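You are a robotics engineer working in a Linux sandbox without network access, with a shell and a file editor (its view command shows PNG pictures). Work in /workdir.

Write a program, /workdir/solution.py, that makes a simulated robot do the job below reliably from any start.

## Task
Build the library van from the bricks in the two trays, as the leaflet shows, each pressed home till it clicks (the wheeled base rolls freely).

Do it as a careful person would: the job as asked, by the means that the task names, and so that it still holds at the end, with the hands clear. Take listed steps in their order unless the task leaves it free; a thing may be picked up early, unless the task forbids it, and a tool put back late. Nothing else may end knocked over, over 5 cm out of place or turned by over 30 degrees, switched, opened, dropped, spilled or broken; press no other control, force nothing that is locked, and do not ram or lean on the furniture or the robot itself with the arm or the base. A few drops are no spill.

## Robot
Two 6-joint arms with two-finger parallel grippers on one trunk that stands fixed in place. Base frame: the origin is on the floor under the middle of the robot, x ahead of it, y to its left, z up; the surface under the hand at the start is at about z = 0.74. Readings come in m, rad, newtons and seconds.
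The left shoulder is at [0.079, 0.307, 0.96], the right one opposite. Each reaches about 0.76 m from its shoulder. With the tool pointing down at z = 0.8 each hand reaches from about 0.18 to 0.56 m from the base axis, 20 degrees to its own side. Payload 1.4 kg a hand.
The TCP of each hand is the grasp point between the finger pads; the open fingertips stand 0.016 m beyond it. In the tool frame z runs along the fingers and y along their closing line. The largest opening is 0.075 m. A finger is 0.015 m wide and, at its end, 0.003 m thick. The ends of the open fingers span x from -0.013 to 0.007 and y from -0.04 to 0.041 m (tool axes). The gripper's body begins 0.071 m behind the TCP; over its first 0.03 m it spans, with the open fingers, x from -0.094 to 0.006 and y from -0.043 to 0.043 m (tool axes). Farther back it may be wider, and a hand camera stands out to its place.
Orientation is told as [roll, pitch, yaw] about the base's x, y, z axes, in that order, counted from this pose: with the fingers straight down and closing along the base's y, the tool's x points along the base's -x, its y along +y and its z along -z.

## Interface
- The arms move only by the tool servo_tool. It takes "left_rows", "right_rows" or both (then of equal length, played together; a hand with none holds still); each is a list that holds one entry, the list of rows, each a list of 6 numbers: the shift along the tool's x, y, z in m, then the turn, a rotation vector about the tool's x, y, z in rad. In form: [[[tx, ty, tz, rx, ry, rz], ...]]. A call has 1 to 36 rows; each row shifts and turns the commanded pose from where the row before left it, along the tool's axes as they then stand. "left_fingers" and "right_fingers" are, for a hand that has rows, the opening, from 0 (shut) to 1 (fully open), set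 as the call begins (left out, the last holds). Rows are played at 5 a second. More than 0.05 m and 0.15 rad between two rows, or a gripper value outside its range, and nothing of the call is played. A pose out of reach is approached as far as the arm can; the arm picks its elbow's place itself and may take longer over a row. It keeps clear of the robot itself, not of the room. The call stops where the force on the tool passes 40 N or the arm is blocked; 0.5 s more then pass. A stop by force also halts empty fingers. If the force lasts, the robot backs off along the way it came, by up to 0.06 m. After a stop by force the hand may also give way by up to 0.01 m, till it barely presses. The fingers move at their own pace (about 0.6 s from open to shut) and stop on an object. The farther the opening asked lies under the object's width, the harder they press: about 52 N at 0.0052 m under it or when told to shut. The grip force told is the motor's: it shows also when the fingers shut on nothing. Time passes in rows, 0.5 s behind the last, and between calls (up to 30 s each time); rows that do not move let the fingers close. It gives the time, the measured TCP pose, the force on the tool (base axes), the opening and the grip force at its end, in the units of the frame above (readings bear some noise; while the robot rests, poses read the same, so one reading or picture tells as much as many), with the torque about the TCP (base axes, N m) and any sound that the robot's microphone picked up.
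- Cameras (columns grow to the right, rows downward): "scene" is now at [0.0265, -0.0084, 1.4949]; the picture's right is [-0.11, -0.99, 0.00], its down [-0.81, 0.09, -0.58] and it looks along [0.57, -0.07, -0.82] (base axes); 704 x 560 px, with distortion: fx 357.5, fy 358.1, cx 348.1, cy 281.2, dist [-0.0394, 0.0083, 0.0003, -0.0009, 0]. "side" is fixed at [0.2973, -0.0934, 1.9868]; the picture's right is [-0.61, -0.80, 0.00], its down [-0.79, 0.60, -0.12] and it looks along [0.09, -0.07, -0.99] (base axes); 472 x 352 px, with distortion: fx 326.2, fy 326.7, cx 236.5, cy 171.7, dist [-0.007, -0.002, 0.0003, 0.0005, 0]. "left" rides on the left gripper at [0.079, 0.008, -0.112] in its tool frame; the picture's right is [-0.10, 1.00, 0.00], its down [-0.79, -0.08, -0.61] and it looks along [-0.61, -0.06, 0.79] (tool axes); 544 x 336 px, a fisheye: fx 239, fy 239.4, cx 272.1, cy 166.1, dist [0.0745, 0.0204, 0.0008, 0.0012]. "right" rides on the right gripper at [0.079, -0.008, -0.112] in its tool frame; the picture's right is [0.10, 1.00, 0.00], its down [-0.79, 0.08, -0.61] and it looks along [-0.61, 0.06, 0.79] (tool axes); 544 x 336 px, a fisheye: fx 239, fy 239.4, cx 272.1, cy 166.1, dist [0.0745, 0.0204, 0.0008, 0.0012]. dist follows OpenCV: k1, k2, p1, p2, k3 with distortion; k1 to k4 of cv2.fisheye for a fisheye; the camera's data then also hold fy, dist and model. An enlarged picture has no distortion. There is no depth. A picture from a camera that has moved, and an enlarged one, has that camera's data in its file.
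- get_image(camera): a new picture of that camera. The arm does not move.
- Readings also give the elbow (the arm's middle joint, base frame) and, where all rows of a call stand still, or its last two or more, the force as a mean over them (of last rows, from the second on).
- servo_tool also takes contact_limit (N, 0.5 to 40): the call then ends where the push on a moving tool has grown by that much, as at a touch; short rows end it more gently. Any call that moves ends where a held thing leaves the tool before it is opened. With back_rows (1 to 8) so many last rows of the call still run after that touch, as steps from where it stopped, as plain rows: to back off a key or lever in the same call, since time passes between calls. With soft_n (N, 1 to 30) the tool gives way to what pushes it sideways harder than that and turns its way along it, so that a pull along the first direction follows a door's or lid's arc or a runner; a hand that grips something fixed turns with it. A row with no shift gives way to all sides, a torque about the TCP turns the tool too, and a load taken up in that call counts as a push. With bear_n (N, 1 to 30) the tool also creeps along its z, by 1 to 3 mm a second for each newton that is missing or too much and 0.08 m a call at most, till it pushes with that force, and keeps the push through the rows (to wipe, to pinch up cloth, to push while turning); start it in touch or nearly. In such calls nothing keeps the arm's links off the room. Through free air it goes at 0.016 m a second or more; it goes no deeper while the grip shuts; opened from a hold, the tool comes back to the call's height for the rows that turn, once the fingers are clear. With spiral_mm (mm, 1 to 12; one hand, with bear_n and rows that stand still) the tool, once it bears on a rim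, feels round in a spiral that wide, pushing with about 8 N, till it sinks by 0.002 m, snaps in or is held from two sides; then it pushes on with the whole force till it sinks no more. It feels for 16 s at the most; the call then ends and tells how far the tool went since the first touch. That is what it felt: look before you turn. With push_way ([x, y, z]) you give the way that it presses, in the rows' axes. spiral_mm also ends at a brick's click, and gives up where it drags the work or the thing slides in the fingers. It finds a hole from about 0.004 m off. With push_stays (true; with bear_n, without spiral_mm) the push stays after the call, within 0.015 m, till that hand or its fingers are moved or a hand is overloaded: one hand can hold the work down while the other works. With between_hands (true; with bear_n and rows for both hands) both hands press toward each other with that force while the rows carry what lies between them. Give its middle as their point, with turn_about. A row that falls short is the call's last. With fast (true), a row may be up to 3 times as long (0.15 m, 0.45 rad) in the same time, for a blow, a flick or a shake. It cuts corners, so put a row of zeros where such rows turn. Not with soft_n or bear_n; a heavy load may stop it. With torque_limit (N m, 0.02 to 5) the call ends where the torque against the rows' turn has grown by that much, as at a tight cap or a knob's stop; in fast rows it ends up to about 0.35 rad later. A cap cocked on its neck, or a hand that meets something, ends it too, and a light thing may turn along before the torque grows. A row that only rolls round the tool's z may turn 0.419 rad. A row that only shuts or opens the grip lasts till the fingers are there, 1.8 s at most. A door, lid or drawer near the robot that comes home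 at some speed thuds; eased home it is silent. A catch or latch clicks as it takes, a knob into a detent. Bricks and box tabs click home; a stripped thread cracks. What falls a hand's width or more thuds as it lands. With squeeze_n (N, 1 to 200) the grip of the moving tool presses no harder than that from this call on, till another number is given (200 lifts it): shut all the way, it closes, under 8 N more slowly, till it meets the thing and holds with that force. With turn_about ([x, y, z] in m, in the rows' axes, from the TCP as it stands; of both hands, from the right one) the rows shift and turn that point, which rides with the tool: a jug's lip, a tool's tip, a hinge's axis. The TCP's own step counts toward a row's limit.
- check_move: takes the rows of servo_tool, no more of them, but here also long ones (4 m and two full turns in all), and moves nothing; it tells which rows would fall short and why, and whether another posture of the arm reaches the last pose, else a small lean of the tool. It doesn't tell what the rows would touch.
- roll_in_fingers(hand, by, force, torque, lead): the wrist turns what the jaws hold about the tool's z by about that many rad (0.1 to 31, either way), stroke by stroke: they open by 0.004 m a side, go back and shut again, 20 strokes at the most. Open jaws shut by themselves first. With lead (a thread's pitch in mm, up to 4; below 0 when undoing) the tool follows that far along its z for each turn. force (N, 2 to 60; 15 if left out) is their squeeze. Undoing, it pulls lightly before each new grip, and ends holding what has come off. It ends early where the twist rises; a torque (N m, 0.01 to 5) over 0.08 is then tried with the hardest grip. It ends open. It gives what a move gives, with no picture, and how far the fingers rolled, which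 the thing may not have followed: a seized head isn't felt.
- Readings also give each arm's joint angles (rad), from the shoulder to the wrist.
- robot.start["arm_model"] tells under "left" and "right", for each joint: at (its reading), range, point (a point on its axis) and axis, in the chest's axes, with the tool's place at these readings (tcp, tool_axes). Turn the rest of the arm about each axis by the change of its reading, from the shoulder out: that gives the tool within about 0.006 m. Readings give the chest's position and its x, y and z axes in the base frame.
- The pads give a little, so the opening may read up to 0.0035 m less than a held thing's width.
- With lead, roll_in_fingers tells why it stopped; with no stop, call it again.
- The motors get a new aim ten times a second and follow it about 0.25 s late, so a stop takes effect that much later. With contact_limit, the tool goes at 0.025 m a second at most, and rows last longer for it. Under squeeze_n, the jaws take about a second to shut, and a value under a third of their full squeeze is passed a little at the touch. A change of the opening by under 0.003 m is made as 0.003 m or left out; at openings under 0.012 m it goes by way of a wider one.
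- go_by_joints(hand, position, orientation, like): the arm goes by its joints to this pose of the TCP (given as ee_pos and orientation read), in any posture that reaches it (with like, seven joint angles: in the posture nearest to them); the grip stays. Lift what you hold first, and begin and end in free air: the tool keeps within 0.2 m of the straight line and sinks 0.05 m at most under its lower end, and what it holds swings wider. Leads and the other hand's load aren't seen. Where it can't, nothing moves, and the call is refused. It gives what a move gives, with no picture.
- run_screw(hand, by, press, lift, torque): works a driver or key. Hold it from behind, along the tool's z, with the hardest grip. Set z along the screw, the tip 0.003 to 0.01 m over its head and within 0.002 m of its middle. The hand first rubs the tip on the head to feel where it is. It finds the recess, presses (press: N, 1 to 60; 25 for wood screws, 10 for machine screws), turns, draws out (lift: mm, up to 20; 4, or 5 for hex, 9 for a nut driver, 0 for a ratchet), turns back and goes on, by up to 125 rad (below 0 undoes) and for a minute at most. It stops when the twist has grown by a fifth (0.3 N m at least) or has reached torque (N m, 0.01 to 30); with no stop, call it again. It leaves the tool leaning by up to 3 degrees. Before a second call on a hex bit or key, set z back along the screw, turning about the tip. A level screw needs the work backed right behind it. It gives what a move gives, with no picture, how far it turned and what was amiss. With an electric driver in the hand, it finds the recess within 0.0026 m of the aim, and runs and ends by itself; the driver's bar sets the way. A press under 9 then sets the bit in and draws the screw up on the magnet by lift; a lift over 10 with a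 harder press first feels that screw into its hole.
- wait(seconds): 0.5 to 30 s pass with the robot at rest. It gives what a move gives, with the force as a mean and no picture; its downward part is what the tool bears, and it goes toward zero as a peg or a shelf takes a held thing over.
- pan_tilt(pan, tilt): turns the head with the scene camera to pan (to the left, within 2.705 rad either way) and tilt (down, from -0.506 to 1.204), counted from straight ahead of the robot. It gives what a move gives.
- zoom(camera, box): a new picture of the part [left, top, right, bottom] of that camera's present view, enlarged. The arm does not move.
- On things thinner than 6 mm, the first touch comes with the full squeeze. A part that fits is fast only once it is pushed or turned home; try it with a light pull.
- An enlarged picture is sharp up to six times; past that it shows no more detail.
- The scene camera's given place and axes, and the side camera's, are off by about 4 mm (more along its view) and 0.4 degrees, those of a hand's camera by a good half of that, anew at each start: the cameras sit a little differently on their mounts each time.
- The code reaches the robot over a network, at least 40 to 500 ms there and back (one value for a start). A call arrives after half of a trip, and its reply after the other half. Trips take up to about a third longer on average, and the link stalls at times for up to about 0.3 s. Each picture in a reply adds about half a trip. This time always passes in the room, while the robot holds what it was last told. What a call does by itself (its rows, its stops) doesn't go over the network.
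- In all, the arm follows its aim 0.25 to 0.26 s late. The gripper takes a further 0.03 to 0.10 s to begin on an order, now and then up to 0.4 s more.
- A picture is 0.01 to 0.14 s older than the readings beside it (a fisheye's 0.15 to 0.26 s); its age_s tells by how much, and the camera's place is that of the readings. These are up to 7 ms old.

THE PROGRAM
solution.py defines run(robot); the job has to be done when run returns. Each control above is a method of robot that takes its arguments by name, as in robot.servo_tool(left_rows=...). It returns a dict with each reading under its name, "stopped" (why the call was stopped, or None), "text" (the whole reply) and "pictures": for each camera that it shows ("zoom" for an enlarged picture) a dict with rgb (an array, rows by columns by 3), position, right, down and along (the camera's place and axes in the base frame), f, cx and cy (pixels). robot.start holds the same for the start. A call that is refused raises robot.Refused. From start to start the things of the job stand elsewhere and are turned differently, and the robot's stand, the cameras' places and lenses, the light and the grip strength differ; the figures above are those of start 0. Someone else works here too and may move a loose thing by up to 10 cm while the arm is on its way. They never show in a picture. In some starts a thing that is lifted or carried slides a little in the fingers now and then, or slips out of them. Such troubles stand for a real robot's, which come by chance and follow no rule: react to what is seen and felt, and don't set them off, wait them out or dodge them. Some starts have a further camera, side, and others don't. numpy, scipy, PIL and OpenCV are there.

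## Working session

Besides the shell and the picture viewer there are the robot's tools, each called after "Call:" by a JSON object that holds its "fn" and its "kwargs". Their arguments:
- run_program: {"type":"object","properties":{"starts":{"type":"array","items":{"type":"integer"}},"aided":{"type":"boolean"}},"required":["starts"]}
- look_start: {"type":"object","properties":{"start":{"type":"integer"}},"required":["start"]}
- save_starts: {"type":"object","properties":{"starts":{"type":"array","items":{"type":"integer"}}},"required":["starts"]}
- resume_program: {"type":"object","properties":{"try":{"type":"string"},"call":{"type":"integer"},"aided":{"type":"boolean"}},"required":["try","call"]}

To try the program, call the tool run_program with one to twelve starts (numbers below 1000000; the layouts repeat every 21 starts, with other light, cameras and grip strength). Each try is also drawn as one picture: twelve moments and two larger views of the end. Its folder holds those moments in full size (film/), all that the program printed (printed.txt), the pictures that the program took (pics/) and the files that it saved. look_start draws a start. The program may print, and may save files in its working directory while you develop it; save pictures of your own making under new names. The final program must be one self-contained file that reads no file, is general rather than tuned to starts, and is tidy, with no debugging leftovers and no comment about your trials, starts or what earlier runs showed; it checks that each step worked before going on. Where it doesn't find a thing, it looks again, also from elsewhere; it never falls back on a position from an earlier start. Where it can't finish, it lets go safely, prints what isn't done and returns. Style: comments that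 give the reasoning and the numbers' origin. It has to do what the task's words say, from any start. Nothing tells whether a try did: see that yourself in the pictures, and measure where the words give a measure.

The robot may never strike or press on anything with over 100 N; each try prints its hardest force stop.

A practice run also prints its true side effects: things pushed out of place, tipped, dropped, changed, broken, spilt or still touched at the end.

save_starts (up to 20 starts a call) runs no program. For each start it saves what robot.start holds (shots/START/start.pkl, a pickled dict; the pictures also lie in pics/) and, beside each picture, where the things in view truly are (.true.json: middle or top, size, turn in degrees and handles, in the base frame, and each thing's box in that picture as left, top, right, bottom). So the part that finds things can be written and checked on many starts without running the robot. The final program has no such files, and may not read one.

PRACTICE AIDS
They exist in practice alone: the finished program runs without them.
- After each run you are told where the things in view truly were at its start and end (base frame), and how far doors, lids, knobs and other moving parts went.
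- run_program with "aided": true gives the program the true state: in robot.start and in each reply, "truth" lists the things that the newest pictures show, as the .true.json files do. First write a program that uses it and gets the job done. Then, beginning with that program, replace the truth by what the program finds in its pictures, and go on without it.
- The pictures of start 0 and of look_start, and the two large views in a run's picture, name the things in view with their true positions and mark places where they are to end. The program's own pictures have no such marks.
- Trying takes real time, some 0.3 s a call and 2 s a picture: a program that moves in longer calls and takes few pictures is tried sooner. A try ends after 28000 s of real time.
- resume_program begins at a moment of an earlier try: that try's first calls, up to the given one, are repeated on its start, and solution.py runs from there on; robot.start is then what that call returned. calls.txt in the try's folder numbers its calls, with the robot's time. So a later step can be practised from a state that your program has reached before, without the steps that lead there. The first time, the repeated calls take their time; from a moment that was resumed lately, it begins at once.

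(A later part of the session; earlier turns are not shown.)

```bash
cd /workdir && cat src/10_math.py src/20_shapes.py src/25_gripper.py
```

```text
import collections
import contextlib
import copy
import functools
import itertools
import math

import cv2
import numpy as np
from scipy.spatial import ConvexHull
from scipy.spatial.transform import Rotation

MM = 0.001
DEG = math.pi / 180


# ---------------------------------------------------------------------------
# Poses (4 x 4 matrices)
# ---------------------------------------------------------------------------

def turn(vector):
    """Rotation matrix of a rotation vector."""
    return cv2.Rodrigues(np.asarray(vector, float))[0]


def turns(axis, angles):
    """Rotation matrices about one unit axis, for any array of angles."""
    cross, angles = np.cross(np.eye(3), axis), np.asarray(angles)[..., None, None]
    return np.eye(3) + np.sin(angles) * cross + (1 - np.cos(angles)) * (cross @ cross)


def turn_vector(matrix):
    return Rotation.from_matrix(matrix).as_rotvec()


def pose(rotation=np.eye(3), position=(0, 0, 0)):
    result = np.zeros(np.shape(rotation)[:-2] + (4, 4))
    result[..., :3, :3], result[..., :3, 3], result[..., 3, 3] = rotation, position, 1
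    return result


def shift(x=0.0, y=0.0, z=0.0):
    return pose(position=(x, y, z))


def spin(x=0.0, y=0.0, z=0.0):
    return pose(turn((x, y, z)))


def flat(x, y, z, yaw):
    """Pose of something that stands level."""
    return pose(turn((0, 0, yaw)), (x, y, z))


def turned(frame, yaw):
    """The pose turned about the upright through its origin."""
    return pose(turn((0, 0, yaw)) @ frame[:3, :3], frame[:3, 3])


def inverse(frame):
    return pose(frame[:3, :3].T, -frame[:3, :3].T @ frame[:3, 3])


def apply(frame, points):
    return np.asarray(points) @ frame[:3, :3].T + frame[:3, 3]


def twist_of(frame):
    """Shift and rotation vector of a pose, as six numbers."""
    return np.r_[frame[:3, 3], turn_vector(frame[:3, :3])]


def pose_of(twist):
    return pose(turn(twist[3:]), twist[:3])


def yaw_of(frame):
    return math.atan2(frame[1, 0], frame[0, 0])


def wrap(angle):
    return (angle + math.pi) % (2 * math.pi) - math.pi


def unit(vector):
    return np.asarray(vector) / (np.linalg.norm(vector) + 1e-12)


def turn_onto(vector, goal):
    """The least rotation that takes one unit vector to the other."""
    return turn(unit(np.cross(vector, goal)) * math.acos(min(1.0, np.dot(vector, goal))))


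def axes_pose(axes, position):
    """Pose from three rounded axes."""
    return pose(Rotation.from_matrix(np.array(axes, float).T).as_matrix(), position)


# ---------------------------------------------------------------------------
# Models of the parts. Their measures come from fitting them to close-ups.
# A part's frame lies in the middle of its underside, x along its longer side
# (on a sloped brick: down the slope).
# ---------------------------------------------------------------------------

PITCH = 16 * MM
BRICK_HEIGHT = 19.2 * MM
PLATE_HEIGHT = 6.4 * MM
SIDE_GAP = 0.2 * MM                 # each side stands this far inside the grid
STUD_RADIUS, STUD_BORE, STUD_HEIGHT = 4.65 * MM, 2.9 * MM, 4.35 * MM
TOE_HEIGHT = 6.6 * MM               # of a sloped brick's low end
WINDOW_POST, WINDOW_BAR = 4.8 * MM, 6 * MM
ROUND_RADIUS = 7.8 * MM
WALL, PIN_RADIUS, TUBE_RADIUS = 2.7 * MM, 3 * MM, 6.5 * MM      # in a part's underside
DECK_TOP, DECK_BOTTOM = 32.2 * MM, 22.6 * MM
KEEL = np.array([60, 29.5, 15.5]) * MM      # the block under the deck: half length, half width, underside
AXLE, AXLE_HEIGHT = 48.8 * MM, 14.2 * MM
WHEEL_RADIUS, HUB_RADIUS, WHEEL_FACES = 14.15 * MM, 7.7 * MM, (33 * MM, 46.2 * MM)


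def half_spaces(corners):
    """Rows (n, d) of the planes n.p + d <= 0 that bound the corners' hull."""
    planes = ConvexHull(corners).equations
    return planes[np.unique(planes.round(5) + 0.0, axis=0, return_index=True)[1]]


def box_corners(low, high):
    return np.array(list(itertools.product(*zip(low, high))), float)


def face_points(corners, spacing):
    """Points all over a four-cornered face."""
    a, b, c, d = corners
    across = int(max(np.linalg.norm(b - a), np.linalg.norm(c - d)) / spacing) + 2
    along = int(max(np.linalg.norm(d - a), np.linalg.norm(c - b)) / spacing) + 2
    return np.linspace(np.linspace(a, b, across), np.linspace(d, c, across), along).reshape(-1, 3)


def box_points(corners, spacing):
    faces = ((0, 1, 3, 2), (4, 5, 7, 6), (0, 1, 5, 4), (2, 3, 7, 6), (0, 2, 6, 4), (1, 3, 7, 5))
    return np.vstack([face_points(corners[list(face)], spacing) for face in faces])


class Solids:
    """Convex bodies, for hiding and collision tests."""

    def __init__(self, hulls=()):
        self.hulls = [np.asarray(hull) for hull in hulls]
        planes = [half_spaces(hull) for hull in self.hulls]
        count = max([len(p) for p in planes], default=1)
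        self.planes = np.array([np.resize(p, (count, 4)) for p in planes]).reshape(-1, count, 4)

    def moved(self, frame):
        other = Solids()
        other.hulls = [apply(frame, hull) for hull in self.hulls]
        other.planes = self.planes @ inverse(frame)
        return other

    def __add__(self, more):
        both = Solids()
        both.hulls = self.hulls + more.hulls
        count = max(self.planes.shape[1], more.planes.shape[1])
        both.planes = np.concatenate([p[:, np.arange(count) % p.shape[1]]
                                      for p in (self.planes, more.planes)])
        return both

    def distance(self, points):
        """A lower bound of each point's distance from the bodies; negative inside."""
        if not self.hulls:
            return np.full(len(points), np.inf)
        return (self.planes[..., :3] @ points.T + self.planes[..., 3:]).max(1).min(0)

    def hide(self, points, eye, grow=-0.15 * MM):
        """Which points cannot be seen from the eye."""
        hidden = np.zeros(len(points), bool)
        for planes in self.planes:
            at_point = planes[:, :3] @ points.T + (planes[:, 3:] - grow)
            at_eye = (planes[:, :3] @ eye + planes[:, 3] - grow)[:, None]
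            crossing = at_point / (at_point - at_eye + 1e-15)
            enter = np.where(at_point > 0, np.where(at_eye > 0, 2, crossing), 0).max(0)
            leave = np.where(at_eye > 0, crossing, 1).min(0)
            hidden |= enter < leave
        return hidden


def line(start, end):
    """Points along an edge, each followed by the edge's direction; corners are left out."""
    start, end = np.array(start, float), np.array(end, float)
    length = np.linalg.norm(end - start)
    count = max(1, int(length / (2 * MM)))
    along = (np.arange(count)[:, None] + 0.75) / (count + 0.5)
    return np.hstack([start + along * (end - start), np.tile((end - start) / length, (count, 1))])


def ring(centre, radius, axis=2, count=16):
    """The same for a circle about one of the three axes."""
    angle = (np.arange(count) + 0.5) * 2 * math.pi / count
    first, second = np.eye(3)[(axis + 1) % 3], np.eye(3)[(axis + 2) % 3]
    cos, sin = np.cos(angle)[:, None], np.sin(angle)[:, None]
    return np.hstack([centre + radius * (cos * first + sin * second), cos * second - sin * first])


def prism(profile, low, high):
    """Corners and edges of an (x, z) outline drawn out along y."""
    ends = [[(x, y, z) for x, z in profile] for y in (low, high)]
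    edges = [line(a, b) for a, b in zip(*ends)]
    edges += [line(end[i - 1], end[i]) for end in ends for i in range(len(end))]
    return np.array(ends[0] + ends[1]), np.vstack(edges)


def rectangle(half, bottom, top):
    return [(-half, bottom), (half, bottom), (half, top), (-half, top)]


def rests(*tips):
    """Upright, and then tipped by each of these angles (degrees about x and y)."""
    return [spin(x * DEG, y * DEG) for x, y in ((0, 0), *tips)]


ANY_SIDE = rests((90, 0), (-90, 0), (0, 90), (0, -90), (180, 0))


class Shape:
    """Something rigid: its bodies, their edges, its cylinders (two ends and a radius), and how it can lie."""

    def __init__(self, hulls, edges, studs=(), barrels=(), sides=ANY_SIDE[:1], hollow=()):
        self.bare_edges, self.rests = np.vstack(edges), sides
        self.studs = np.array(studs, float).reshape(-1, 3)
        self.barrels = list(barrels)
        self.bodies = Solids(hulls)
        up = np.array([0, 0, STUD_HEIGHT])
        stud = np.vstack([ring(up, STUD_RADIUS), ring(up, STUD_BORE), ring(0 * up, STUD_RADIUS, count=12)])
        self.edges = np.vstack([self.bare_edges, *hollow] + [stud + np.r_[at, 0, 0, 0] for at in self.studs])
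        knob = Solids([np.vstack([ring(z, STUD_RADIUS, count=8)[:, :3] for z in (0 * up, up)])])
        self.solids = sum((knob.moved(pose(position=at)) for at in self.studs), self.bodies)
        self.corners = np.vstack(self.solids.hulls)
        self.low, self.high = self.corners.min(0), self.corners.max(0)
        self.middle = (self.low + self.high) / 2
        self.box = Solids([box_corners(self.low, self.high)])

    def joined(self, other, frame):
        """This with the other set on it at that pose, less the studs and edges that get covered."""
        added = other.bodies.moved(frame)
        studs = np.vstack([self.studs[added.distance(self.studs + (0, 0, 2 * MM)) > 0], apply(frame, other.studs)])
        edges = [self.bare_edges[added.distance(self.bare_edges[:, :3]) > 0.45 * MM],
                 np.hstack([apply(frame, other.bare_edges[:, :3]), other.bare_edges[:, 3:] @ frame[:3, :3].T])]
        barrels = [(apply(frame, start), apply(frame, end), radius) for start, end, radius in other.barrels]
        return Shape(self.bodies.hulls + added.hulls, edges, studs, self.barrels + barrels)

    def rest_at(self, frame):
        """Which of the rests is nearest to this pose; 0 is upright."""
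        return int(np.argmax([rest[2, :3] @ frame[2, :3] for rest in self.rests]))

    def set_on(self, height, frame):
        """The pose raised or lowered till the lowest corner is at that height."""
        return shift(z=height - apply(frame, self.corners)[:, 2].min()) @ frame

    def settled(self, height, frame):
        """The pose, near this one, in which the shape lies flat on that level."""
        up = frame[:3, :3] @ self.rests[self.rest_at(frame)][2, :3]
        return self.set_on(height, pose(turn_onto(up, (0, 0, 1)) @ frame[:3, :3], frame[:3, 3]))

    def seen_from(self, eye):
        """The edge points, with the cylinders' outlines, that show from there."""
        edges = [self.edges]
        for start, end, radius in self.barrels:
            side = np.cross(end - start, eye - start)
            side *= radius / (np.linalg.norm(side) + 1e-12)
            edges += [line(start + s, end + s) for s in (side, -side)]
        edges = np.vstack(edges)
        return edges[~self.solids.hide(edges[:, :3], eye)]


def stud_grid(columns, rows, height):
    return [((i - (columns - 1) / 2) * PITCH, (j - (rows - 1) / 2) * PITCH, height)
            for i in range(columns) for j in range(rows)]


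def half_width(studs):
    return studs * PITCH / 2 - SIDE_GAP


def underside(columns, rows):
    """The inner edges of the walls, and of the pins or tubes that stand between the studs' places."""
    x, y = half_width(columns) - WALL, half_width(rows) - WALL
    corners = [(-x, -y, 0), (x, -y, 0), (x, y, 0), (-x, y, 0)]
    return [line(corners[i - 1], corners[i]) for i in range(4)] + [
        ring(np.array(at), radius, count=12) for at in stud_grid(columns - 1, max(1, rows - 1), 0)
        for radius in ((PIN_RADIUS,) if rows == 1 else (TUBE_RADIUS, STUD_RADIUS))]


def make_brick(columns, rows, height):
    hull, edges = prism(rectangle(half_width(columns), 0, height), -half_width(rows), half_width(rows))
    return Shape([hull], [edges], stud_grid(columns, rows, height), (), ANY_SIDE, underside(columns, rows))


def make_slope(rows):
    half, height = half_width(2), BRICK_HEIGHT
    profile = [(-half, 0), (half, 0), (half, TOE_HEIGHT), (0, height), (-half, height)]
    hull, edges = prism(profile, -half_width(rows), half_width(rows))
    # It can't stand on its toe; upside down it lies on that and on its studs.
    sides = rests((90, 0), (-90, 0), (0, -90), (0, 138.5))
    return Shape([hull], [edges], stud_grid(2, rows, height)[:rows], (), sides, underside(2, rows))


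def make_window(columns):
    half, depth, height = half_width(columns), half_width(1), 2 * BRICK_HEIGHT
    inner, sill, lintel = half - WINDOW_POST, WINDOW_BAR, height - WINDOW_BAR
    bars = [box_corners((a, -depth, c), (b, depth, d)) for a, b, c, d in (
        (-half, half, 0, sill), (-half, half, lintel, height),
        (-half, -inner, 0, height), (inner, half, 0, height))]
    edges = [prism(profile, -depth, depth)[1]
             for profile in (rectangle(half, 0, height), rectangle(inner, sill, lintel))]
    return Shape(bars, edges, stud_grid(columns, 1, height), (), ANY_SIDE, underside(columns, 1))


def make_round():
    ends = np.array([(0, 0, 0), (0, 0, BRICK_HEIGHT)])
    hull = np.vstack([ring(end, ROUND_RADIUS, count=12)[:, :3] for end in ends])
    rims = [ring(end, ROUND_RADIUS, count=24) for end in ends]
    return Shape([hull], rims, ends[1:], [(*ends, ROUND_RADIUS)], ANY_SIDE, [ring(ends[0], STUD_RADIUS)])


def make_base():
    deck, deck_edges = prism(rectangle(half_width(8), DECK_BOTTOM, DECK_TOP), -half_width(4), half_width(4))
    keel, keel_edges = prism(rectangle(KEEL[0], KEEL[2], DECK_BOTTOM), -KEEL[1], KEEL[1])
    hulls, edges, barrels = [deck, keel], [deck_edges, keel_edges[keel_edges[:, 2] < DECK_BOTTOM - MM]], []
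    for x, side in itertools.product((-AXLE, AXLE), (-1, 1)):
        ends = np.array([(x, side * y, AXLE_HEIGHT) for y in WHEEL_FACES])
        hulls.append(np.vstack([ring(end, WHEEL_RADIUS, 1, 14)[:, :3] for end in ends]))
        edges += [ring(end, WHEEL_RADIUS, 1, 32) for end in ends] + [ring(ends[1], HUB_RADIUS, 1, 20)]
        barrels.append((*ends, WHEEL_RADIUS))
    return Shape(hulls, edges, stud_grid(8, 4, DECK_TOP), barrels)


SHAPES = {
    "base": make_base(),
    "brick 2x4": make_brick(4, 2, BRICK_HEIGHT),
    "brick 1x2": make_brick(2, 1, BRICK_HEIGHT),
    "plate 2x4": make_brick(4, 2, PLATE_HEIGHT),
    "plate 3x4": make_brick(4, 3, PLATE_HEIGHT),
    "slope 2x4": make_slope(4),
    "slope 2x2": make_slope(2),
    "window 1x2": make_window(2),
    "window 1x4": make_window(4),
    "round 1x1": make_round(),
}


def symmetries(kind):
    """The turns about its upright axis that leave a part as it is."""
    step = 15 if kind == "round 1x1" else 360 if kind.startswith("slope") else 180
    return [spin(z=angle * DEG) for angle in range(0, 360, step)]


# ---------------------------------------------------------------------------
# The leaflet
# ---------------------------------------------------------------------------

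class Slot:
    """A part's place on the base: in studs from its middle toward the front (u)
    and the left (v), in plates over the deck, and its yaw in degrees."""

    def __init__(self, colour, kind, u, v, level, yaw):
        self.colour, self.kind, self.u, self.v = colour, kind, u, v
        self.frame = flat(u * PITCH, v * PITCH, DECK_TOP + level * PLATE_HEIGHT, yaw * DEG)

    def __str__(self):
        return f"{self.colour} {self.kind} at ({self.u}, {self.v})"


# The steps as the leaflet on the table pictures them.
LEAFLET = [
    [Slot("teal", "brick 2x4", -2, v, 0, 0) for v in (-1, 1)],
    [Slot("teal", "brick 2x4", 1, 0, 0, 90), Slot("teal", "slope 2x4", 3, 0, 0, 0)],
    [Slot(colour, "brick 1x2", i - 2.5, 0, 3, 90) for i, colour in enumerate(("red", "yellow", "blue"))],
    [Slot(colour, "brick 1x2", i - 2.5, 0, 6, 90) for i, colour in enumerate(("green", "purple", "orange"))],
    [Slot("white", "window 1x2", 1, v, 3, 0) for v in (-1.5, 1.5)],
    [Slot("white", "window 1x4", u, 0, 3, 90) for u in (-3.5, 2.5)],
    [Slot("teal", "plate 2x4", -2, v, 9, 0) for v in (-1, 1)] + [Slot("white", "plate 3x4", 1.5, 0, 9, 90)],
    [Slot("yellow", "slope 2x2", -3, 0, 10, 0), Slot("yellow", "slope 2x2", -1, 0, 10, 180),
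     Slot("orange", "round 1x1", 1.5, -0.5, 10, 0)],
]


def studs_under(slot):
    """The studs that hold a part, in its own frame."""
    studs = [apply(other.frame, SHAPES[other.kind].studs) for step in LEAFLET for other in step]
    studs = apply(inverse(slot.frame), np.vstack(studs + [SHAPES["base"].studs]))
    return studs[(np.abs(studs) < (*SHAPES[slot.kind].high[:2], MM)).all(1)]

# ---------------------------------------------------------------------------
# The gripper, in the tool's axes
# ---------------------------------------------------------------------------

FULL_OPENING = 0.075
NOTHING_HELD = 8 * MM       # half the width of the narrowest part
FINGERTIP = 16 * MM
# Sections of a finger in mm: distance behind its tip, thickness, and how far it
# reaches along -x. It ends at x = 6 on the camera's side. Measured with the
# other hand's camera.
FINGER = np.array([(0, 3, 7), (15, 5.5, 21), (28, 10, 33), (55, 26, 58), (87, 26, 88)]) * MM
FINGER_FRONT = 6 * MM
HOUSING = [box_corners((-0.094, -0.052, -0.10), (0.008, 0.052, -0.071)),
           box_corners((-0.078, -0.034, -0.20), (-0.01, 0.034, -0.10)),
           box_corners((-0.01, -0.014, -0.128), (0.07, 0.014, -0.112)),     # the camera's stalk
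           box_corners((0.066, -0.026, -0.138), (0.104, 0.026, -0.102))]    # the camera


def finger_sections(opening, side):
    """Four corners for each section: inner front, outer front, outer back, inner back."""
    return np.array([[(x, side * (opening / 2 + y), FINGERTIP - behind)
                      for x, y in ((FINGER_FRONT, 0), (FINGER_FRONT, thick), (-back, thick), (-back, 0))]
                     for behind, thick, back in FINGER])


def make_fingers(opening):
    hulls, edges = [], []
    for side in (-1, 1):
        sections = finger_sections(opening, side)
        hulls += [np.vstack(pair) for pair in zip(sections, sections[1:])]
        edges += [line(a[corner], b[corner]) for a, b in zip(sections[:2], sections[1:]) for corner in (1, 3)]
        edges += [line(sections[0, 0], sections[0, corner]) for corner in (1, 3)]
    return Shape(hulls, edges)
```

```bash
cd /workdir && cat src/30_vision.py
```

```text
# ---------------------------------------------------------------------------
# Fitting a model to a picture
# ---------------------------------------------------------------------------

class Picture:
    """An enlarged (so undistorted) picture, with the camera's pose in the base frame."""

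    def __init__(self, data, camera=None):
        self.rgb = np.asarray(data["rgb"])
        self.f, self.centre = data["f"], np.array([data["cx"], data["cy"]])
        self.size = np.array(self.rgb.shape[1::-1])
        self.camera = camera_pose(data) if camera is None else camera
        # How well a level's height and tilt are known in it: a hand's camera is less sure of its place.
        self.level_spread = (0.5 * MM, 0.005) if camera is None else (5 * MM, 0.02)
        self.smooth = cv2.GaussianBlur(self.rgb.astype(np.float32), (0, 0), 1.0)
        self.slopes = [cv2.Sobel(self.smooth, cv2.CV_32F, 1 - axis, axis, scale=1 / 8) for axis in (0, 1)]
        # What counts as a faint edge: well above the grain, and less where it is dark.
        grain = np.median(np.abs(self.slopes[0][::3, ::3]))
        light = cv2.blur(self.smooth.mean(2), (7, 7))
        self.faint = (1.0 + 4 * grain) * (0.35 + light / 220)
        self.fields = {}

    @property
    def eye(self):
        return self.camera[:3, 3]

    def cut_out(self, cut):
        """The part [rows, columns] as a picture of its own."""
        other = copy.copy(self)
        other.rgb, other.smooth, other.faint = self.rgb[cut], self.smooth[cut], self.faint[cut]
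        other.slopes, other.fields = [slope[cut] for slope in self.slopes], {}
        other.centre = self.centre - (cut[1].start, cut[0].start)
        other.size = np.array(other.rgb.shape[1::-1])
        return other

    def project(self, points):
        """Pixels and depths of base-frame points."""
        local = apply(inverse(self.camera), points)
        depth = np.maximum(local[..., 2:], 1e-3)
        return self.f * local[..., :2] / depth + self.centre, depth[..., 0]

    def on_level(self, pixels, height):
        """Where the rays of these pixels meet a level plane."""
        pixels = np.asarray(pixels, float)
        rays = np.concatenate([(pixels - self.centre) / self.f, np.ones_like(pixels[..., :1])], -1)
        rays = rays @ self.camera[:3, :3].T
        return self.eye + rays * (height - self.eye[2]) / rays[..., 2:]

    def holds(self, pixels, margin=2):
        return ((pixels > margin) & (pixels < self.size - 1 - margin)).all(-1)

    def scale_at(self, point):
        """Pixels per metre there."""
        return self.f / self.project(point)[1]

    def sample(self, image, pixels):
        pixels = np.asarray(pixels, np.float32)
        grid = pixels.reshape(len(pixels), -1, 2)
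        found = cv2.remap(image, grid, None, cv2.INTER_LINEAR, borderMode=cv2.BORDER_REPLICATE)
        return found.reshape(pixels.shape[:-1] + image.shape[2:])

    def edges_across(self, pixels, normals, reach):
        """Offsets and weights (0 to 1) of all edges that cross each short search line."""
        steps = np.arange(-reach - 1, reach + 2)
        spots = pixels[:, None] + steps[:, None] * normals[:, None]
        gx, gy = (self.sample(slope, spots) for slope in self.slopes)
        nx, ny = normals[:, 0, None, None], normals[:, 1, None, None]
        across = np.sqrt(((gx * nx + gy * ny) ** 2).mean(2))
        along = np.sqrt(((gx * ny - gy * nx) ** 2).mean(2))
        before, here, after = across[:, :-2], across[:, 1:-1], across[:, 2:]
        peak = (here > before) & (here >= after)
        offsets = steps[1:-1] + np.where(peak, 0.5 * (before - after) / (before - 2 * here + after - 1e-9), 0)
        faint = self.sample(self.faint, spots[:, 1:-1])
        clear = np.maximum(here - 1.5 * along[:, 1:-1], 0) ** 2
        return offsets, peak * clear / (here ** 2 + faint ** 2)

    def direction_field(self, shrink):
        """Edge direction (doubled angle) times certainty, at a coarser scale."""
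        if shrink not in self.fields:
            small = cv2.resize(self.smooth, None, fx=1 / shrink, fy=1 / shrink, interpolation=cv2.INTER_AREA)
            faint = cv2.resize(self.faint, small.shape[1::-1], interpolation=cv2.INTER_AREA)
            gx, gy = (cv2.Sobel(small, cv2.CV_32F, 1 - axis, axis, scale=1 / 8) for axis in (0, 1))
            xx, yy, xy = (gx * gx).mean(2), (gy * gy).mean(2), (gx * gy).mean(2)
            norm = xx + yy + (faint * (1 + 0.5 * shrink)) ** 2
            self.fields[shrink] = np.dstack([(xx - yy) / norm, 2 * xy / norm])
        return self.fields[shrink]


def camera_pose(data):
    return axes_pose([data[axis] for axis in ("right", "down", "along")], data["position"])


def visible_edges(picture, shape, frame, screens=None):
    """The model's edge points that neither it nor the screens (base frame) hide."""
    edges = shape.seen_from(apply(inverse(frame), picture.eye))
    if screens is not None:
        edges = edges[~screens.hide(apply(frame, edges[:, :3]), picture.eye, grow=0.7 * MM)]
    return edges


def trace(picture, edges, frame):
    """Pixels of edge points and the edges' normals in the picture."""
    pixels = picture.project(apply(frame, edges[:, :3]))[0]
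    tangents = picture.project(apply(frame, edges[:, :3] + 1e-4 * edges[:, 3:]))[0] - pixels
    tangents /= np.linalg.norm(tangents, axis=1)[:, None] + 1e-12
    return pixels, tangents[:, ::-1] * (1, -1)


def search(picture, shape, guesses, reach, screens=None, cell=0.9 * MM, lying=True):
    """Slide each guess over the picture; give (score, pose) of its best match, best first.

    A match scores the agreement of the edges' directions, which averages to
    nothing over clutter. The pose is moved along the level it is lying on, or
    else square to the line of sight.
    """
    scale = picture.scale_at(apply(guesses[0], shape.middle))
    if picture.f / scale < 0.03:    # at or behind the camera
        return []
    shrink = max(1, round(scale * cell))
    span = int(reach * scale / shrink) + 1
    field = cv2.copyMakeBorder(picture.direction_field(shrink), *[2 * span] * 4, cv2.BORDER_CONSTANT)
    windows = np.lib.stride_tricks.sliding_window_view(field, (2 * span + 1, 2 * span + 1), (0, 1))
    matches = []
    for guess in guesses:
        edges = visible_edges(picture, shape, guess, screens)
        edges = edges[np.linspace(0, len(edges) - 1, min(len(edges), 400)).astype(int)]
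        pixels, normals = trace(picture, edges, guess)
        cells = np.rint((pixels + 0.5) / shrink - 0.5).astype(int) + span
        inside = ((cells >= 0) & (cells < windows.shape[1::-1])).all(1)
        if inside.sum() < 12:
            continue
        nx, ny = normals[inside].T
        wanted = np.stack([nx * nx - ny * ny, 2 * nx * ny], 1).astype(np.float32)
        scores = np.tensordot(wanted, windows[cells[inside, 1], cells[inside, 0]], 2) / len(edges)
        row, column = np.unravel_index(scores.argmax(), scores.shape)
        middle = apply(guess, shape.middle)
        pixel = picture.project(middle)[0] + (np.array([column, row]) - span) * shrink
        ray = picture.camera[:3, :3] @ np.r_[(pixel - picture.centre) / picture.f, 1]
        normal = np.array([0, 0, 1]) if lying else ray
        spot = picture.eye + ray * ((middle - picture.eye) @ normal) / (ray @ normal)
        matches.append((float(scores.max()), pose(position=spot - middle) @ guess))
    return sorted(matches, key=lambda match: -match[0])


class Fit:
    """A fitted pose, the share of the model's edge points found there, and how many there are."""

    def __init__(self, frame, score=0.0, count=0):
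        self.frame, self.score, self.count = frame, score, count


def lying_spread(sideways, height, tilt, yaw):
    """The spread, for refine, of something that lies on a level."""
    return [sideways, sideways, height, tilt, tilt, yaw]


def refine(picture, shape, guess, spread, reach=2 * MM, screens=None, prior=None):
    """Pull the model's edges onto the picture's.

    spread: how far the pose may be from the prior (default: the guess), as three
    shifts and three turns in the base's axes. Every edge near a model point
    pulls on it, inside a window that narrows step by step.
    """
    frame, prior = guess, guess if prior is None else prior
    per_spread = np.kron(np.eye(2), prior[:3, :3]) / np.array(spread)[:, None]
    stiffness = per_spread.T @ per_spread
    scale = picture.scale_at(apply(guess, shape.middle))
    widest = np.clip(reach * scale, 2, 60)
    for stage, window in enumerate((widest, max(2.0, widest / 2), 2.0)):
        if stage != 1:
            edges = visible_edges(picture, shape, frame, screens)
        pixels, normals = trace(picture, edges, frame)
        inside = picture.holds(pixels)
        if inside.sum() < 12:
            return Fit(guess)
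        points, pixels, normals = edges[inside, :3], pixels[inside], normals[inside]
        offsets, weights = picture.edges_across(pixels, normals, int(window) + 2)
        # How each point moves along its normal when the pose changes.
        local = inverse(picture.camera) @ frame
        x, y, z = apply(local, points).T
        nx, ny = normals.T
        pull = np.stack([nx, ny, -(nx * x + ny * y) / z], 1) * (picture.f / z)[:, None] @ local[:3, :3]
        rates = np.hstack([pull, np.cross(points, pull)])
        away, change = twist_of(inverse(prior) @ frame), np.zeros(6)
        for width in np.geomspace(window / 2, max(0.8, window / 5), 7):
            near = weights * np.exp(-0.5 * ((offsets - (rates @ change)[:, None]) / width) ** 2)
            total = near.sum(1)
            targets = (near * offsets).sum(1) / (total + 1e-9)
            # Neighbouring points err alike, so each counts as thrice as vague as the window.
            trust = total / (total + 0.3) / (3 * width) ** 2
            normal = rates.T @ (rates * trust[:, None]) + stiffness
            change = np.linalg.solve(normal, rates.T @ (trust * targets) - stiffness @ away)
        frame = frame @ pose_of(change)
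    # Points that fall together in the picture, as those of a face seen edge-on do, count as one.
    _, cell, crowd = np.unique(np.rint(pixels / (1.5 * MM * scale)) @ (1, 1j), return_inverse=True, return_counts=True)
    return Fit(frame, float(np.average(near.max(1), weights=1 / crowd[cell])), len(crowd))
```

```bash
cd /workdir && cat src/35_survey.py
```

```text
# ---------------------------------------------------------------------------
# Finding the things on the table with the scene camera
# ---------------------------------------------------------------------------

TABLE = 0.74                        # height of the table, as the task gives it
TRAY_FLOOR, TRAY_RIM_TOP, TRAY_RIM = 6 * MM, 13 * MM, 6 * MM

# Range of hue (degrees) of each plastic with the table as grey, and its least saturation.
HUES = {"red": (-20, 13, 0.5), "orange": (13, 32, 0.5), "yellow": (32, 60, 0.5), "green": (85, 157, 0.3),
        "teal": (157, 197, 0.35), "blue": (197, 243, 0.4), "purple": (243, 300, 0.3)}
WOOD_SATURATION = 0.7   # the trays' rims have the hue of the warm ones, but stay under this


def lens_pixels(data, local):
    """Where points, in the camera's axes, fall in its plain (distorted) picture."""
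    local = np.asarray(local, float)
    off_axis = np.hypot(local[..., 0], local[..., 1]) + 1e-9
    if data["model"] == "fisheye":
        radius, terms = np.arctan2(off_axis, local[..., 2]), data["dist"]
    else:
        radius, terms = off_axis / local[..., 2], data["dist"][:2]
    radius = radius * (1 + sum(k * radius ** (2 * i + 2) for i, k in enumerate(terms)))
    return local[..., :2] * (radius / off_axis)[..., None] * (data["f"], data["fy"]) + (data["cx"], data["cy"])


def stitch(tiles, points):
    """Enlarged pictures of one camera at rest, blended into one picture that just holds these points."""
    f = float(np.median([tile["f"] for tile in tiles]))
    corners = np.array([(-tile["cx"] / tile["f"], -tile["cy"] / tile["f"]) for tile in tiles]) * f
    local = apply(inverse(camera_pose(tiles[0])), points)
    pixels = f * local[:, :2] / local[:, 2:]
    origin, size = pixels.min(0), tuple(int(n) for n in np.ptp(pixels, axis=0))
    total, weight = np.zeros(size[::-1] + (3,), np.float32), np.zeros(size[::-1], np.float32)
    for tile, corner in zip(tiles, corners):
        place = np.c_[np.eye(2) * f / tile["f"], corner - origin]
        inward = [np.minimum(np.arange(n), np.arange(n)[::-1]) for n in tile["rgb"].shape[:2]]
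        share = cv2.warpAffine(np.minimum.outer(*inward).astype(np.float32), place, size)
        total += share[..., None] * cv2.warpAffine(tile["rgb"].astype(np.float32), place, size,
                                                   flags=cv2.INTER_CUBIC, borderMode=cv2.BORDER_REPLICATE)
        weight += share
    rgb = (total / (weight[..., None] + 1e-6)).clip(0, 255).astype(np.uint8)
    return dict(tiles[0], rgb=rgb, f=f, cx=-origin[0], cy=-origin[1])


def disc(diameter):
    return cv2.getStructuringElement(cv2.MORPH_ELLIPSE, (int(diameter) | 1,) * 2)


def morph(mask, operation, diameter):
    return cv2.morphologyEx(mask.astype(np.uint8), operation, disc(diameter)) > 0


def table_grey(colours):
    """The table's colour among colours from the table and the trays: their less red half."""
    colours = colours.reshape(-1, 3)
    redness = colours[:, 0] / (colours.sum(1) + 1)
    return np.median(colours[redness <= np.median(redness)], 0)


def hue_saturation_value(image, grey):
    return cv2.split(cv2.cvtColor(image / np.float32(grey), cv2.COLOR_RGB2HSV))


def hue_gap(hue, other):
    return np.abs((hue - other + 180) % 360 - 180)


def colour_mask(colour, hue, saturation, value, lenient=False):
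    """Where a picture has that colour; if lenient, also under glare or with the tray mirrored in it."""
    if colour == "white":
        return (value > 0.6) & (saturation < 0.28)
    low, high, least = HUES[colour]
    return ((hue_gap(hue, (low + high) / 2) < (high - low) / 2 + 5 * lenient)
            & (saturation > least * (0.6 if lenient else 1)) & (value > 0.2))


class Furniture:
    """The table's front edge, the trays and the leaflet, from a plain scene picture."""

    STEP = 2 * MM

    def __init__(self, data):
        xs, ys = np.arange(0.14, 0.92, self.STEP), np.arange(-0.85, 0.85, self.STEP)
        self.origin = np.array([xs[0], ys[0]])
        x, y = np.meshgrid(xs, ys, indexing="ij")

        def from_above(height):
            local = apply(inverse(camera_pose(data)), np.dstack([x, y, np.full_like(x, height)]))
            return cv2.remap(cv2.GaussianBlur(data["rgb"].astype(np.float32), (0, 0), 0.7),
                             lens_pixels(data, local).astype(np.float32), None, cv2.INTER_LINEAR)

        view = from_above(TABLE)
        grey = table_grey(view[(x > 0.32) & (x < 0.66) & (np.abs(y) < 0.45)])
        hue, saturation, value = hue_saturation_value(view, grey)
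        # The floor and the table's edge band are wood: walk from the robot until the wood ends.
        wood = (saturation > 0.25) | (value < 0.5)
        self.front = float(xs[np.argmax(wood[:, np.abs(ys) < 0.3].mean(1) < 0.35)])

        # The table's sides are the two edges, about 1.2 m apart, that run all the way back from there.
        step = np.abs(np.roll(view, 2, 1) - np.roll(view, -2, 1)).max(2)[(xs > self.front + 0.01) & (xs < 0.8)]
        lines = np.sqrt(np.percentile(step, 30, axis=0)) * (np.abs(ys) < 0.83)
        pairs = np.add.outer(lines, lines) * (np.abs(ys - ys[:, None] - 1.2) < 0.03)
        self.sides = ys[list(np.unravel_index(pairs.argmax(), pairs.shape))]

        # The leaflet is the one wide thing behind the parts that is brighter than the table.
        paper = morph((value > 1.08 * np.median(value[(x > 0.6) & (np.abs(y) < 0.4) & (x < 0.7)]))
                      & (x > 0.6) & (np.abs(y) < 0.42) & (saturation < 0.25) & (hue_gap(hue, 350) > 25),
                      cv2.MORPH_CLOSE, 5)
        self.leaflet = self.near_edge(paper, value)

        hue, saturation, value = hue_saturation_value(from_above(TABLE + TRAY_RIM_TOP), grey)
        tray = ((hue_gap(hue, 350) < 25) & (saturation > 0.08) | (hue_gap(hue, 30) < 20) & (saturation > 0.25))
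        tray = morph(tray & self.on_table(x, y, 0.01) & (x > self.front + 0.02), cv2.MORPH_CLOSE, 3)
        self.trays = [self.rectangle_in(tray & (side * y > -0.05)) for side in (1, -1)]
        self.trays = [tray for tray in self.trays if tray is not None]
        self.rims = Solids([hull for tray in self.trays for hull in self.rims_of(*tray)])
        self.solids = self.rims
        if self.leaflet is not None:
            self.solids += Solids([[(x + back, y, TABLE + z) for x, y in self.leaflet
                                    for back, z in ((0, -0.02), (0.05, 0.3), (0.15, 0.3), (0.15, -0.02))]])

    def largest(self, mask, narrowest):
        """Outline points (base frame) of the largest patch, without holes and narrow outgrowths."""
        filled = np.zeros(mask.shape, np.uint8)
        cv2.drawContours(filled, cv2.findContours(mask.astype(np.uint8), cv2.RETR_EXTERNAL,
                                                  cv2.CHAIN_APPROX_NONE)[0], -1, 1, -1)
        outlines = cv2.findContours(morph(filled, cv2.MORPH_OPEN, narrowest / self.STEP).astype(np.uint8),
                                    cv2.RETR_EXTERNAL, cv2.CHAIN_APPROX_NONE)[0]
        if not outlines:
            return None
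        return max(outlines, key=cv2.contourArea)[:, 0, ::-1] * self.STEP + self.origin

    def near_edge(self, mask, value):
        """The two ends of the leaflet's foot: a line through the mask's near side, as far as an edge runs there."""
        outline = self.largest(mask, 0.05)
        if outline is None:
            return None
        ys = np.linspace(outline[:, 1].min() + 0.06, outline[:, 1].max() - 0.06, 15)
        xs = np.array([outline[np.abs(outline[:, 1] - y) < 2 * self.STEP, 0].min() for y in ys])
        slope = np.median((xs[7:] - xs[:-7]) / (ys[7:] - ys[:-7]))
        crossing, middle = np.median(xs - slope * ys), ys.mean()
        ys = middle + np.arange(-0.36, 0.36, self.STEP)
        cells = np.rint((np.c_[crossing + slope * ys, ys] - self.origin) / self.STEP).astype(int)
        across = value[np.clip(cells[:, :1] + np.arange(-5, 6), 0, len(value) - 1), cells[:, 1:]]
        edge = morph(np.ptp(across, axis=1)[None] > 0.06, cv2.MORPH_CLOSE, 7)[0] | (np.abs(ys - middle) < 0.07)
        run = np.cumsum(~edge)
        ends = ys[run == run[len(ys) // 2]][[0, -1]]
        return np.c_[crossing + slope * ends, ends]

    def rectangle_in(self, mask):
        """Pose and half sizes of a tray. Medians of its sides ignore bricks that touch it."""
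        outline = self.largest(mask, 0.06)
        if outline is None:
            return None
        middle = (outline.min(0) + outline.max(0)) / 2

        def sides(yaw):
            local = (outline - middle) @ turn((0, 0, yaw))[:2, :2]
            axis = np.abs(local / np.abs(local).max(0)).argmax(1)
            groups = [local[(axis == a) & (sign * local[:, a] > 0), a] for a in (0, 1) for sign in (-1, 1)]
            places = np.array([np.median(group) for group in groups])
            return sum(np.minimum(np.abs(g - p), 4 * MM).sum() for g, p in zip(groups, places)), places

        yaw = min(np.arange(-45, 45, 0.5) * DEG, key=lambda yaw: sides(yaw)[0])
        places = sides(yaw)[1].reshape(2, 2)
        return flat(*middle, TABLE, yaw) @ shift(*places.mean(1)), np.ptp(places, axis=1) / 2 + self.STEP / 2

    @staticmethod
    def rims_of(frame, half):
        x, y = half
        rims = (((-x, -y), (TRAY_RIM - x, y)), ((x - TRAY_RIM, -y), (x, y)),
                ((-x, -y), (x, TRAY_RIM - y)), ((-x, y - TRAY_RIM), (x, y)))
        return [apply(frame, box_corners((*low, -0.02), (*high, TRAY_RIM_TOP))) for low, high in rims]

    def level(self, point):
        """Height of what lies under this point: the table or a tray's floor."""
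        inside = any((np.abs(apply(inverse(frame), np.r_[point[:2], TABLE])[:2]) < half).all()
                     for frame, half in self.trays)
        return TABLE + inside * TRAY_FLOOR

    def on_table(self, x, y, margin):
        return (x > self.front + margin) & (x < 0.8) & (y > self.sides[0] + margin) & (y < self.sides[1] - margin)

    def work_space(self):
        """Corners of the space over the table in which the parts lie."""
        return box_corners((self.front - 0.02, self.sides[0] - 0.02, TABLE), (0.76, self.sides[1] + 0.02, TABLE + 0.05))

    def on_leaflet(self, x, y):
        """Mask of the points of the table that lie behind the leaflet's foot."""
        if self.leaflet is None:
            return np.zeros(np.shape(x), bool)
        (x0, y0), (x1, y1) = self.leaflet
        return (x > np.interp(y, (y0, y1), (x0, x1)) - 6 * MM) & (y > y0 - 0.01) & (y < y1 + 0.01)

    def settled(self, shape, frame):
        return shape.settled(self.level(apply(frame, shape.middle)), frame)


def silhouette(picture, solids, grow=0):
    """Mask of the picture that these bodies cover."""
    mask = np.zeros(picture.rgb.shape[:2], np.uint8)
    for hull in solids.hulls:
        outline = cv2.convexHull(np.rint(picture.project(hull)[0].clip(-2e4, 2e4)).astype(np.int32))
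        cv2.fillConvexPoly(mask, outline, 1)
        if grow:
            cv2.polylines(mask, [outline], True, 1, 2 * grow)
    return mask > 0


class Part:
    """A loose thing as last seen."""

    def __init__(self, colour, kind, frame=np.eye(4), shape=None):
        self.colour, self.kind, self.frame, self.shape = colour, kind, frame, shape or SHAPES[kind]
        self.evidence = 0.0     # how clearly the picture in which it was found showed it
        self.seen_as = None     # what ties a hand's sightings of it together

    def __str__(self):
        return f"{self.colour} {self.kind}"

    @property
    def middle(self):
        return apply(self.frame, self.shape.middle)

    @property
    def solids(self):
        return self.shape.solids.moved(self.frame)

    @property
    def rest(self):
        return self.shape.rest_at(self.frame)

    @property
    def bottom(self):
        return apply(self.frame, self.shape.corners)[:, 2].min()

    @property
    def perched(self):
        """Whether it lies on the van."""
        return self.bottom > TABLE + DECK_BOTTOM

    def overlaps(self, other):
        inner = box_points(self.shape.middle + (self.shape.box.hulls[0] - self.shape.middle) * 0.75, 5 * MM)
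        return other.shape.bodies.distance(apply(inverse(other.frame) @ self.frame, inner)).min() < -MM

    def on_each_side(self):
        return [Part(self.colour, self.kind, rest, self.shape) for rest in self.shape.rests]


def distinct_yaws(model):
    """The yaws that differ to the eye, as closely as the part's size needs."""
    span = 360 // len(symmetries(model.kind)) if model.shape is SHAPES[model.kind] else 360
    if abs(model.frame[2, 2]) < 0.9:    # half a turn gives what lying on the opposite side would
        span = max(span, 180)
    size = max(model.shape.high - model.shape.low)
    return np.arange(0, span, 15 if size < 0.025 else 9 if size < 0.05 else 6 if size < 0.1 else 4) * DEG


def evidence_of(fit, filled=1.0, coloured=False):
    """Edges found count for a model and edges missed against it, so a small part does not
    win by fitting a piece of a large one. It also counts how far its colour fills it."""
    return fit.count * ((fit.score + 0.1 * coloured) * min(1.0, filled / 0.8) - 0.2)


def matches_near(picture, mask, models, pixel, reach, level, screens=None):
    """Parts like these models (which give a kind and how it lies) around a pixel of their colour's mask.

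    level gives the height of what lies under a point.
    """
    near = picture.on_level(pixel, TABLE + 0.015)
    hidden = False if screens is None else silhouette(picture, screens)
    for model in models:
        shape = model.shape
        lying = shape.set_on(level(near), model.frame)
        middle = apply(lying, shape.middle)
        spot = picture.on_level(pixel, middle[2])
        guesses = [flat(*spot, yaw) @ shift(*-middle) @ lying for yaw in distinct_yaws(model)]
        for _, guess in search(picture, shape, guesses, reach, cell=1.3 * MM)[:3]:
            guess = shape.set_on(level(apply(guess, shape.middle)), guess)
            fit = refine(picture, shape, guess, lying_spread(0.01, *picture.level_spread, 0.2), 2.5 * MM, screens)
            part = Part(model.colour, model.kind, fit.frame, shape)
            inside = silhouette(picture, part.solids)
            if fit.count and inside.any():
                part.evidence = evidence_of(fit, (mask | hidden)[inside].mean(), model.colour in HUES)
                part.score = fit.score
                yield part


def best_set(candidates, wanted):
    """Of these candidates, those with most evidence that neither overlap nor are more than is wanted."""
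    distinct = []
    for part in sorted(candidates, key=lambda part: -part.evidence):
        if not any(other.kind == part.kind and np.linalg.norm(other.middle - part.middle) < 5 * MM
                   for other in distinct):
            distinct.append(part)

    def best(rest, wanted):
        rest = [part for part in rest if part.kind in wanted]
        if not rest:
            return []
        first, still_wanted = rest[0], list(wanted)
        still_wanted.remove(first.kind)
        apart = [part for part in rest[1:] if not clashes[id(first), id(part)]]
        return max([first] + best(apart, still_wanted), best(rest[1:], wanted),
                   key=lambda parts: sum(part.evidence for part in parts))

    distinct = distinct[:18]
    clashes = {(id(a), id(b)): a.overlaps(b) or b.overlaps(a) for a, b in itertools.combinations(distinct, 2)}
    return best(distinct, wanted)


class Overview:
    """A view of the table with about 1.5 pixels to the millimetre, sorted by colours."""

    def __init__(self, picture, furniture, known=()):
        self.picture, self.furniture, self.known = picture, furniture, list(known)
        corners = np.float32([(0, 0), (1, 0), (1, 1), (0, 1)] * picture.size)
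        to_table = cv2.getPerspectiveTransform(corners, np.float32(picture.on_level(corners, TABLE)[:, :2]))
        x, y = cv2.split(cv2.perspectiveTransform(
            np.dstack(np.meshgrid(*(np.arange(n, dtype=np.float32) for n in picture.size))), to_table))
        self.open = furniture.on_table(x, y, -0.004) & ~furniture.on_leaflet(x, y)
        grey = table_grey(picture.smooth[self.open & (x > 0.32) & (x < 0.66) & (np.abs(y) < 0.45)][::50])
        for part in known:
            self.open &= ~silhouette(picture, part.solids, grow=6)
        _, saturation, value = tones = hue_saturation_value(picture.smooth, grey)
        # Seeds are where a part surely is, and colours all that may belong to it.
        self.colours = {colour: colour_mask(colour, *tones, lenient=True) for colour in (*HUES, "white")}
        self.seeds = {colour: colour_mask(colour, *tones) for colour in HUES}
        black = (value < 0.33) & ~np.any(list(self.seeds.values()), 0)
        wood = silhouette(picture, furniture.rims, grow=6) | (x < furniture.front + 6 * MM)
        for colour in ("red", "orange", "yellow"):
            self.seeds[colour] &= ~wood | (saturation > WOOD_SATURATION)
        # White parts hardly differ from the table in colour, but they are full of edges.
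        coloured = black | (saturation > 0.28)
        steep = cv2.magnitude(*picture.slopes).mean(2) > 1.3 * picture.faint
        edgy = morph(steep & self.open & ~morph(coloured, cv2.MORPH_DILATE, 9), cv2.MORPH_CLOSE, 19)
        self.seeds.update(white=morph(edgy, cv2.MORPH_OPEN, 9),
                          black=morph(morph(black, cv2.MORPH_CLOSE, 9), cv2.MORPH_OPEN, 11))
        self.colours["black"] = coloured | edgy     # the base gets built on

    def candidates(self, models):
        """All that looks like one of these models, which are of one colour."""
        picture, colour, found = self.picture, models[0].colour, []
        rest = morph(self.seeds[colour] & self.open, cv2.MORPH_OPEN, 3)
        for _ in range(30):
            # The thickest patch that is left comes first.
            density = cv2.blur(rest.astype(np.float32), (41, 41))
            pixel = np.array(cv2.minMaxLoc(cv2.blur(density, (21, 21)))[3])
            scale = picture.scale_at(picture.on_level(pixel, TABLE))
            if density.max() * 41 ** 2 < 110 * (MM * scale) ** 2:
                break
            reach = 0.07 if colour == "black" else 0.03
            half = int((reach + max(max(model.shape.high - model.shape.low) for model in models) * 0.7) * scale)
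            corner = np.maximum(pixel - half, 0)
            cut = np.s_[corner[1]:pixel[1] + half, corner[0]:pixel[0] + half]
            detail = picture.cut_out(cut)
            parts = [part for part in matches_near(detail, self.colours[colour][cut], models,
                                                   pixel - corner, reach, self.furniture.level)
                     if part.evidence > 5 and self.furniture.on_table(*part.middle[:2], 0)
                     and not self.furniture.on_leaflet(*part.middle[:2]) and not any(map(part.overlaps, self.known))]
            found += parts
            before = rest[cut].sum()
            for part in sorted(parts, key=lambda part: -part.evidence)[:1]:
                rest[cut] &= ~silhouette(detail, part.solids, grow=5)
            if before - rest[cut].sum() < 100:
                rest = cv2.circle(rest.astype(np.uint8), tuple(map(int, pixel)), 32, 0, -1) > 0
        return found

    def find(self, wanted):
        """The wanted parts (models, one for each), as far as they are found. They get masked out."""
        parts = []
        for colour in sorted({model.colour for model in wanted}, key=lambda colour: colour == "white"):
            kinds = [model.kind for model in wanted if model.colour == colour]
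            for sides in (np.s_[:1], np.s_[1:]):    # what does not stand upright may have fallen over
                models = {model.kind: model for model in wanted if model.colour == colour and model.kind in kinds}
                models = [lying for model in models.values() for lying in model.on_each_side()[sides]]
                for part in best_set(self.candidates(models), kinds) if models else ():
                    self.open &= ~silhouette(self.picture, part.solids)
                    self.known.append(part)
                    parts.append(part)
                    kinds.remove(part.kind)
        return parts
```

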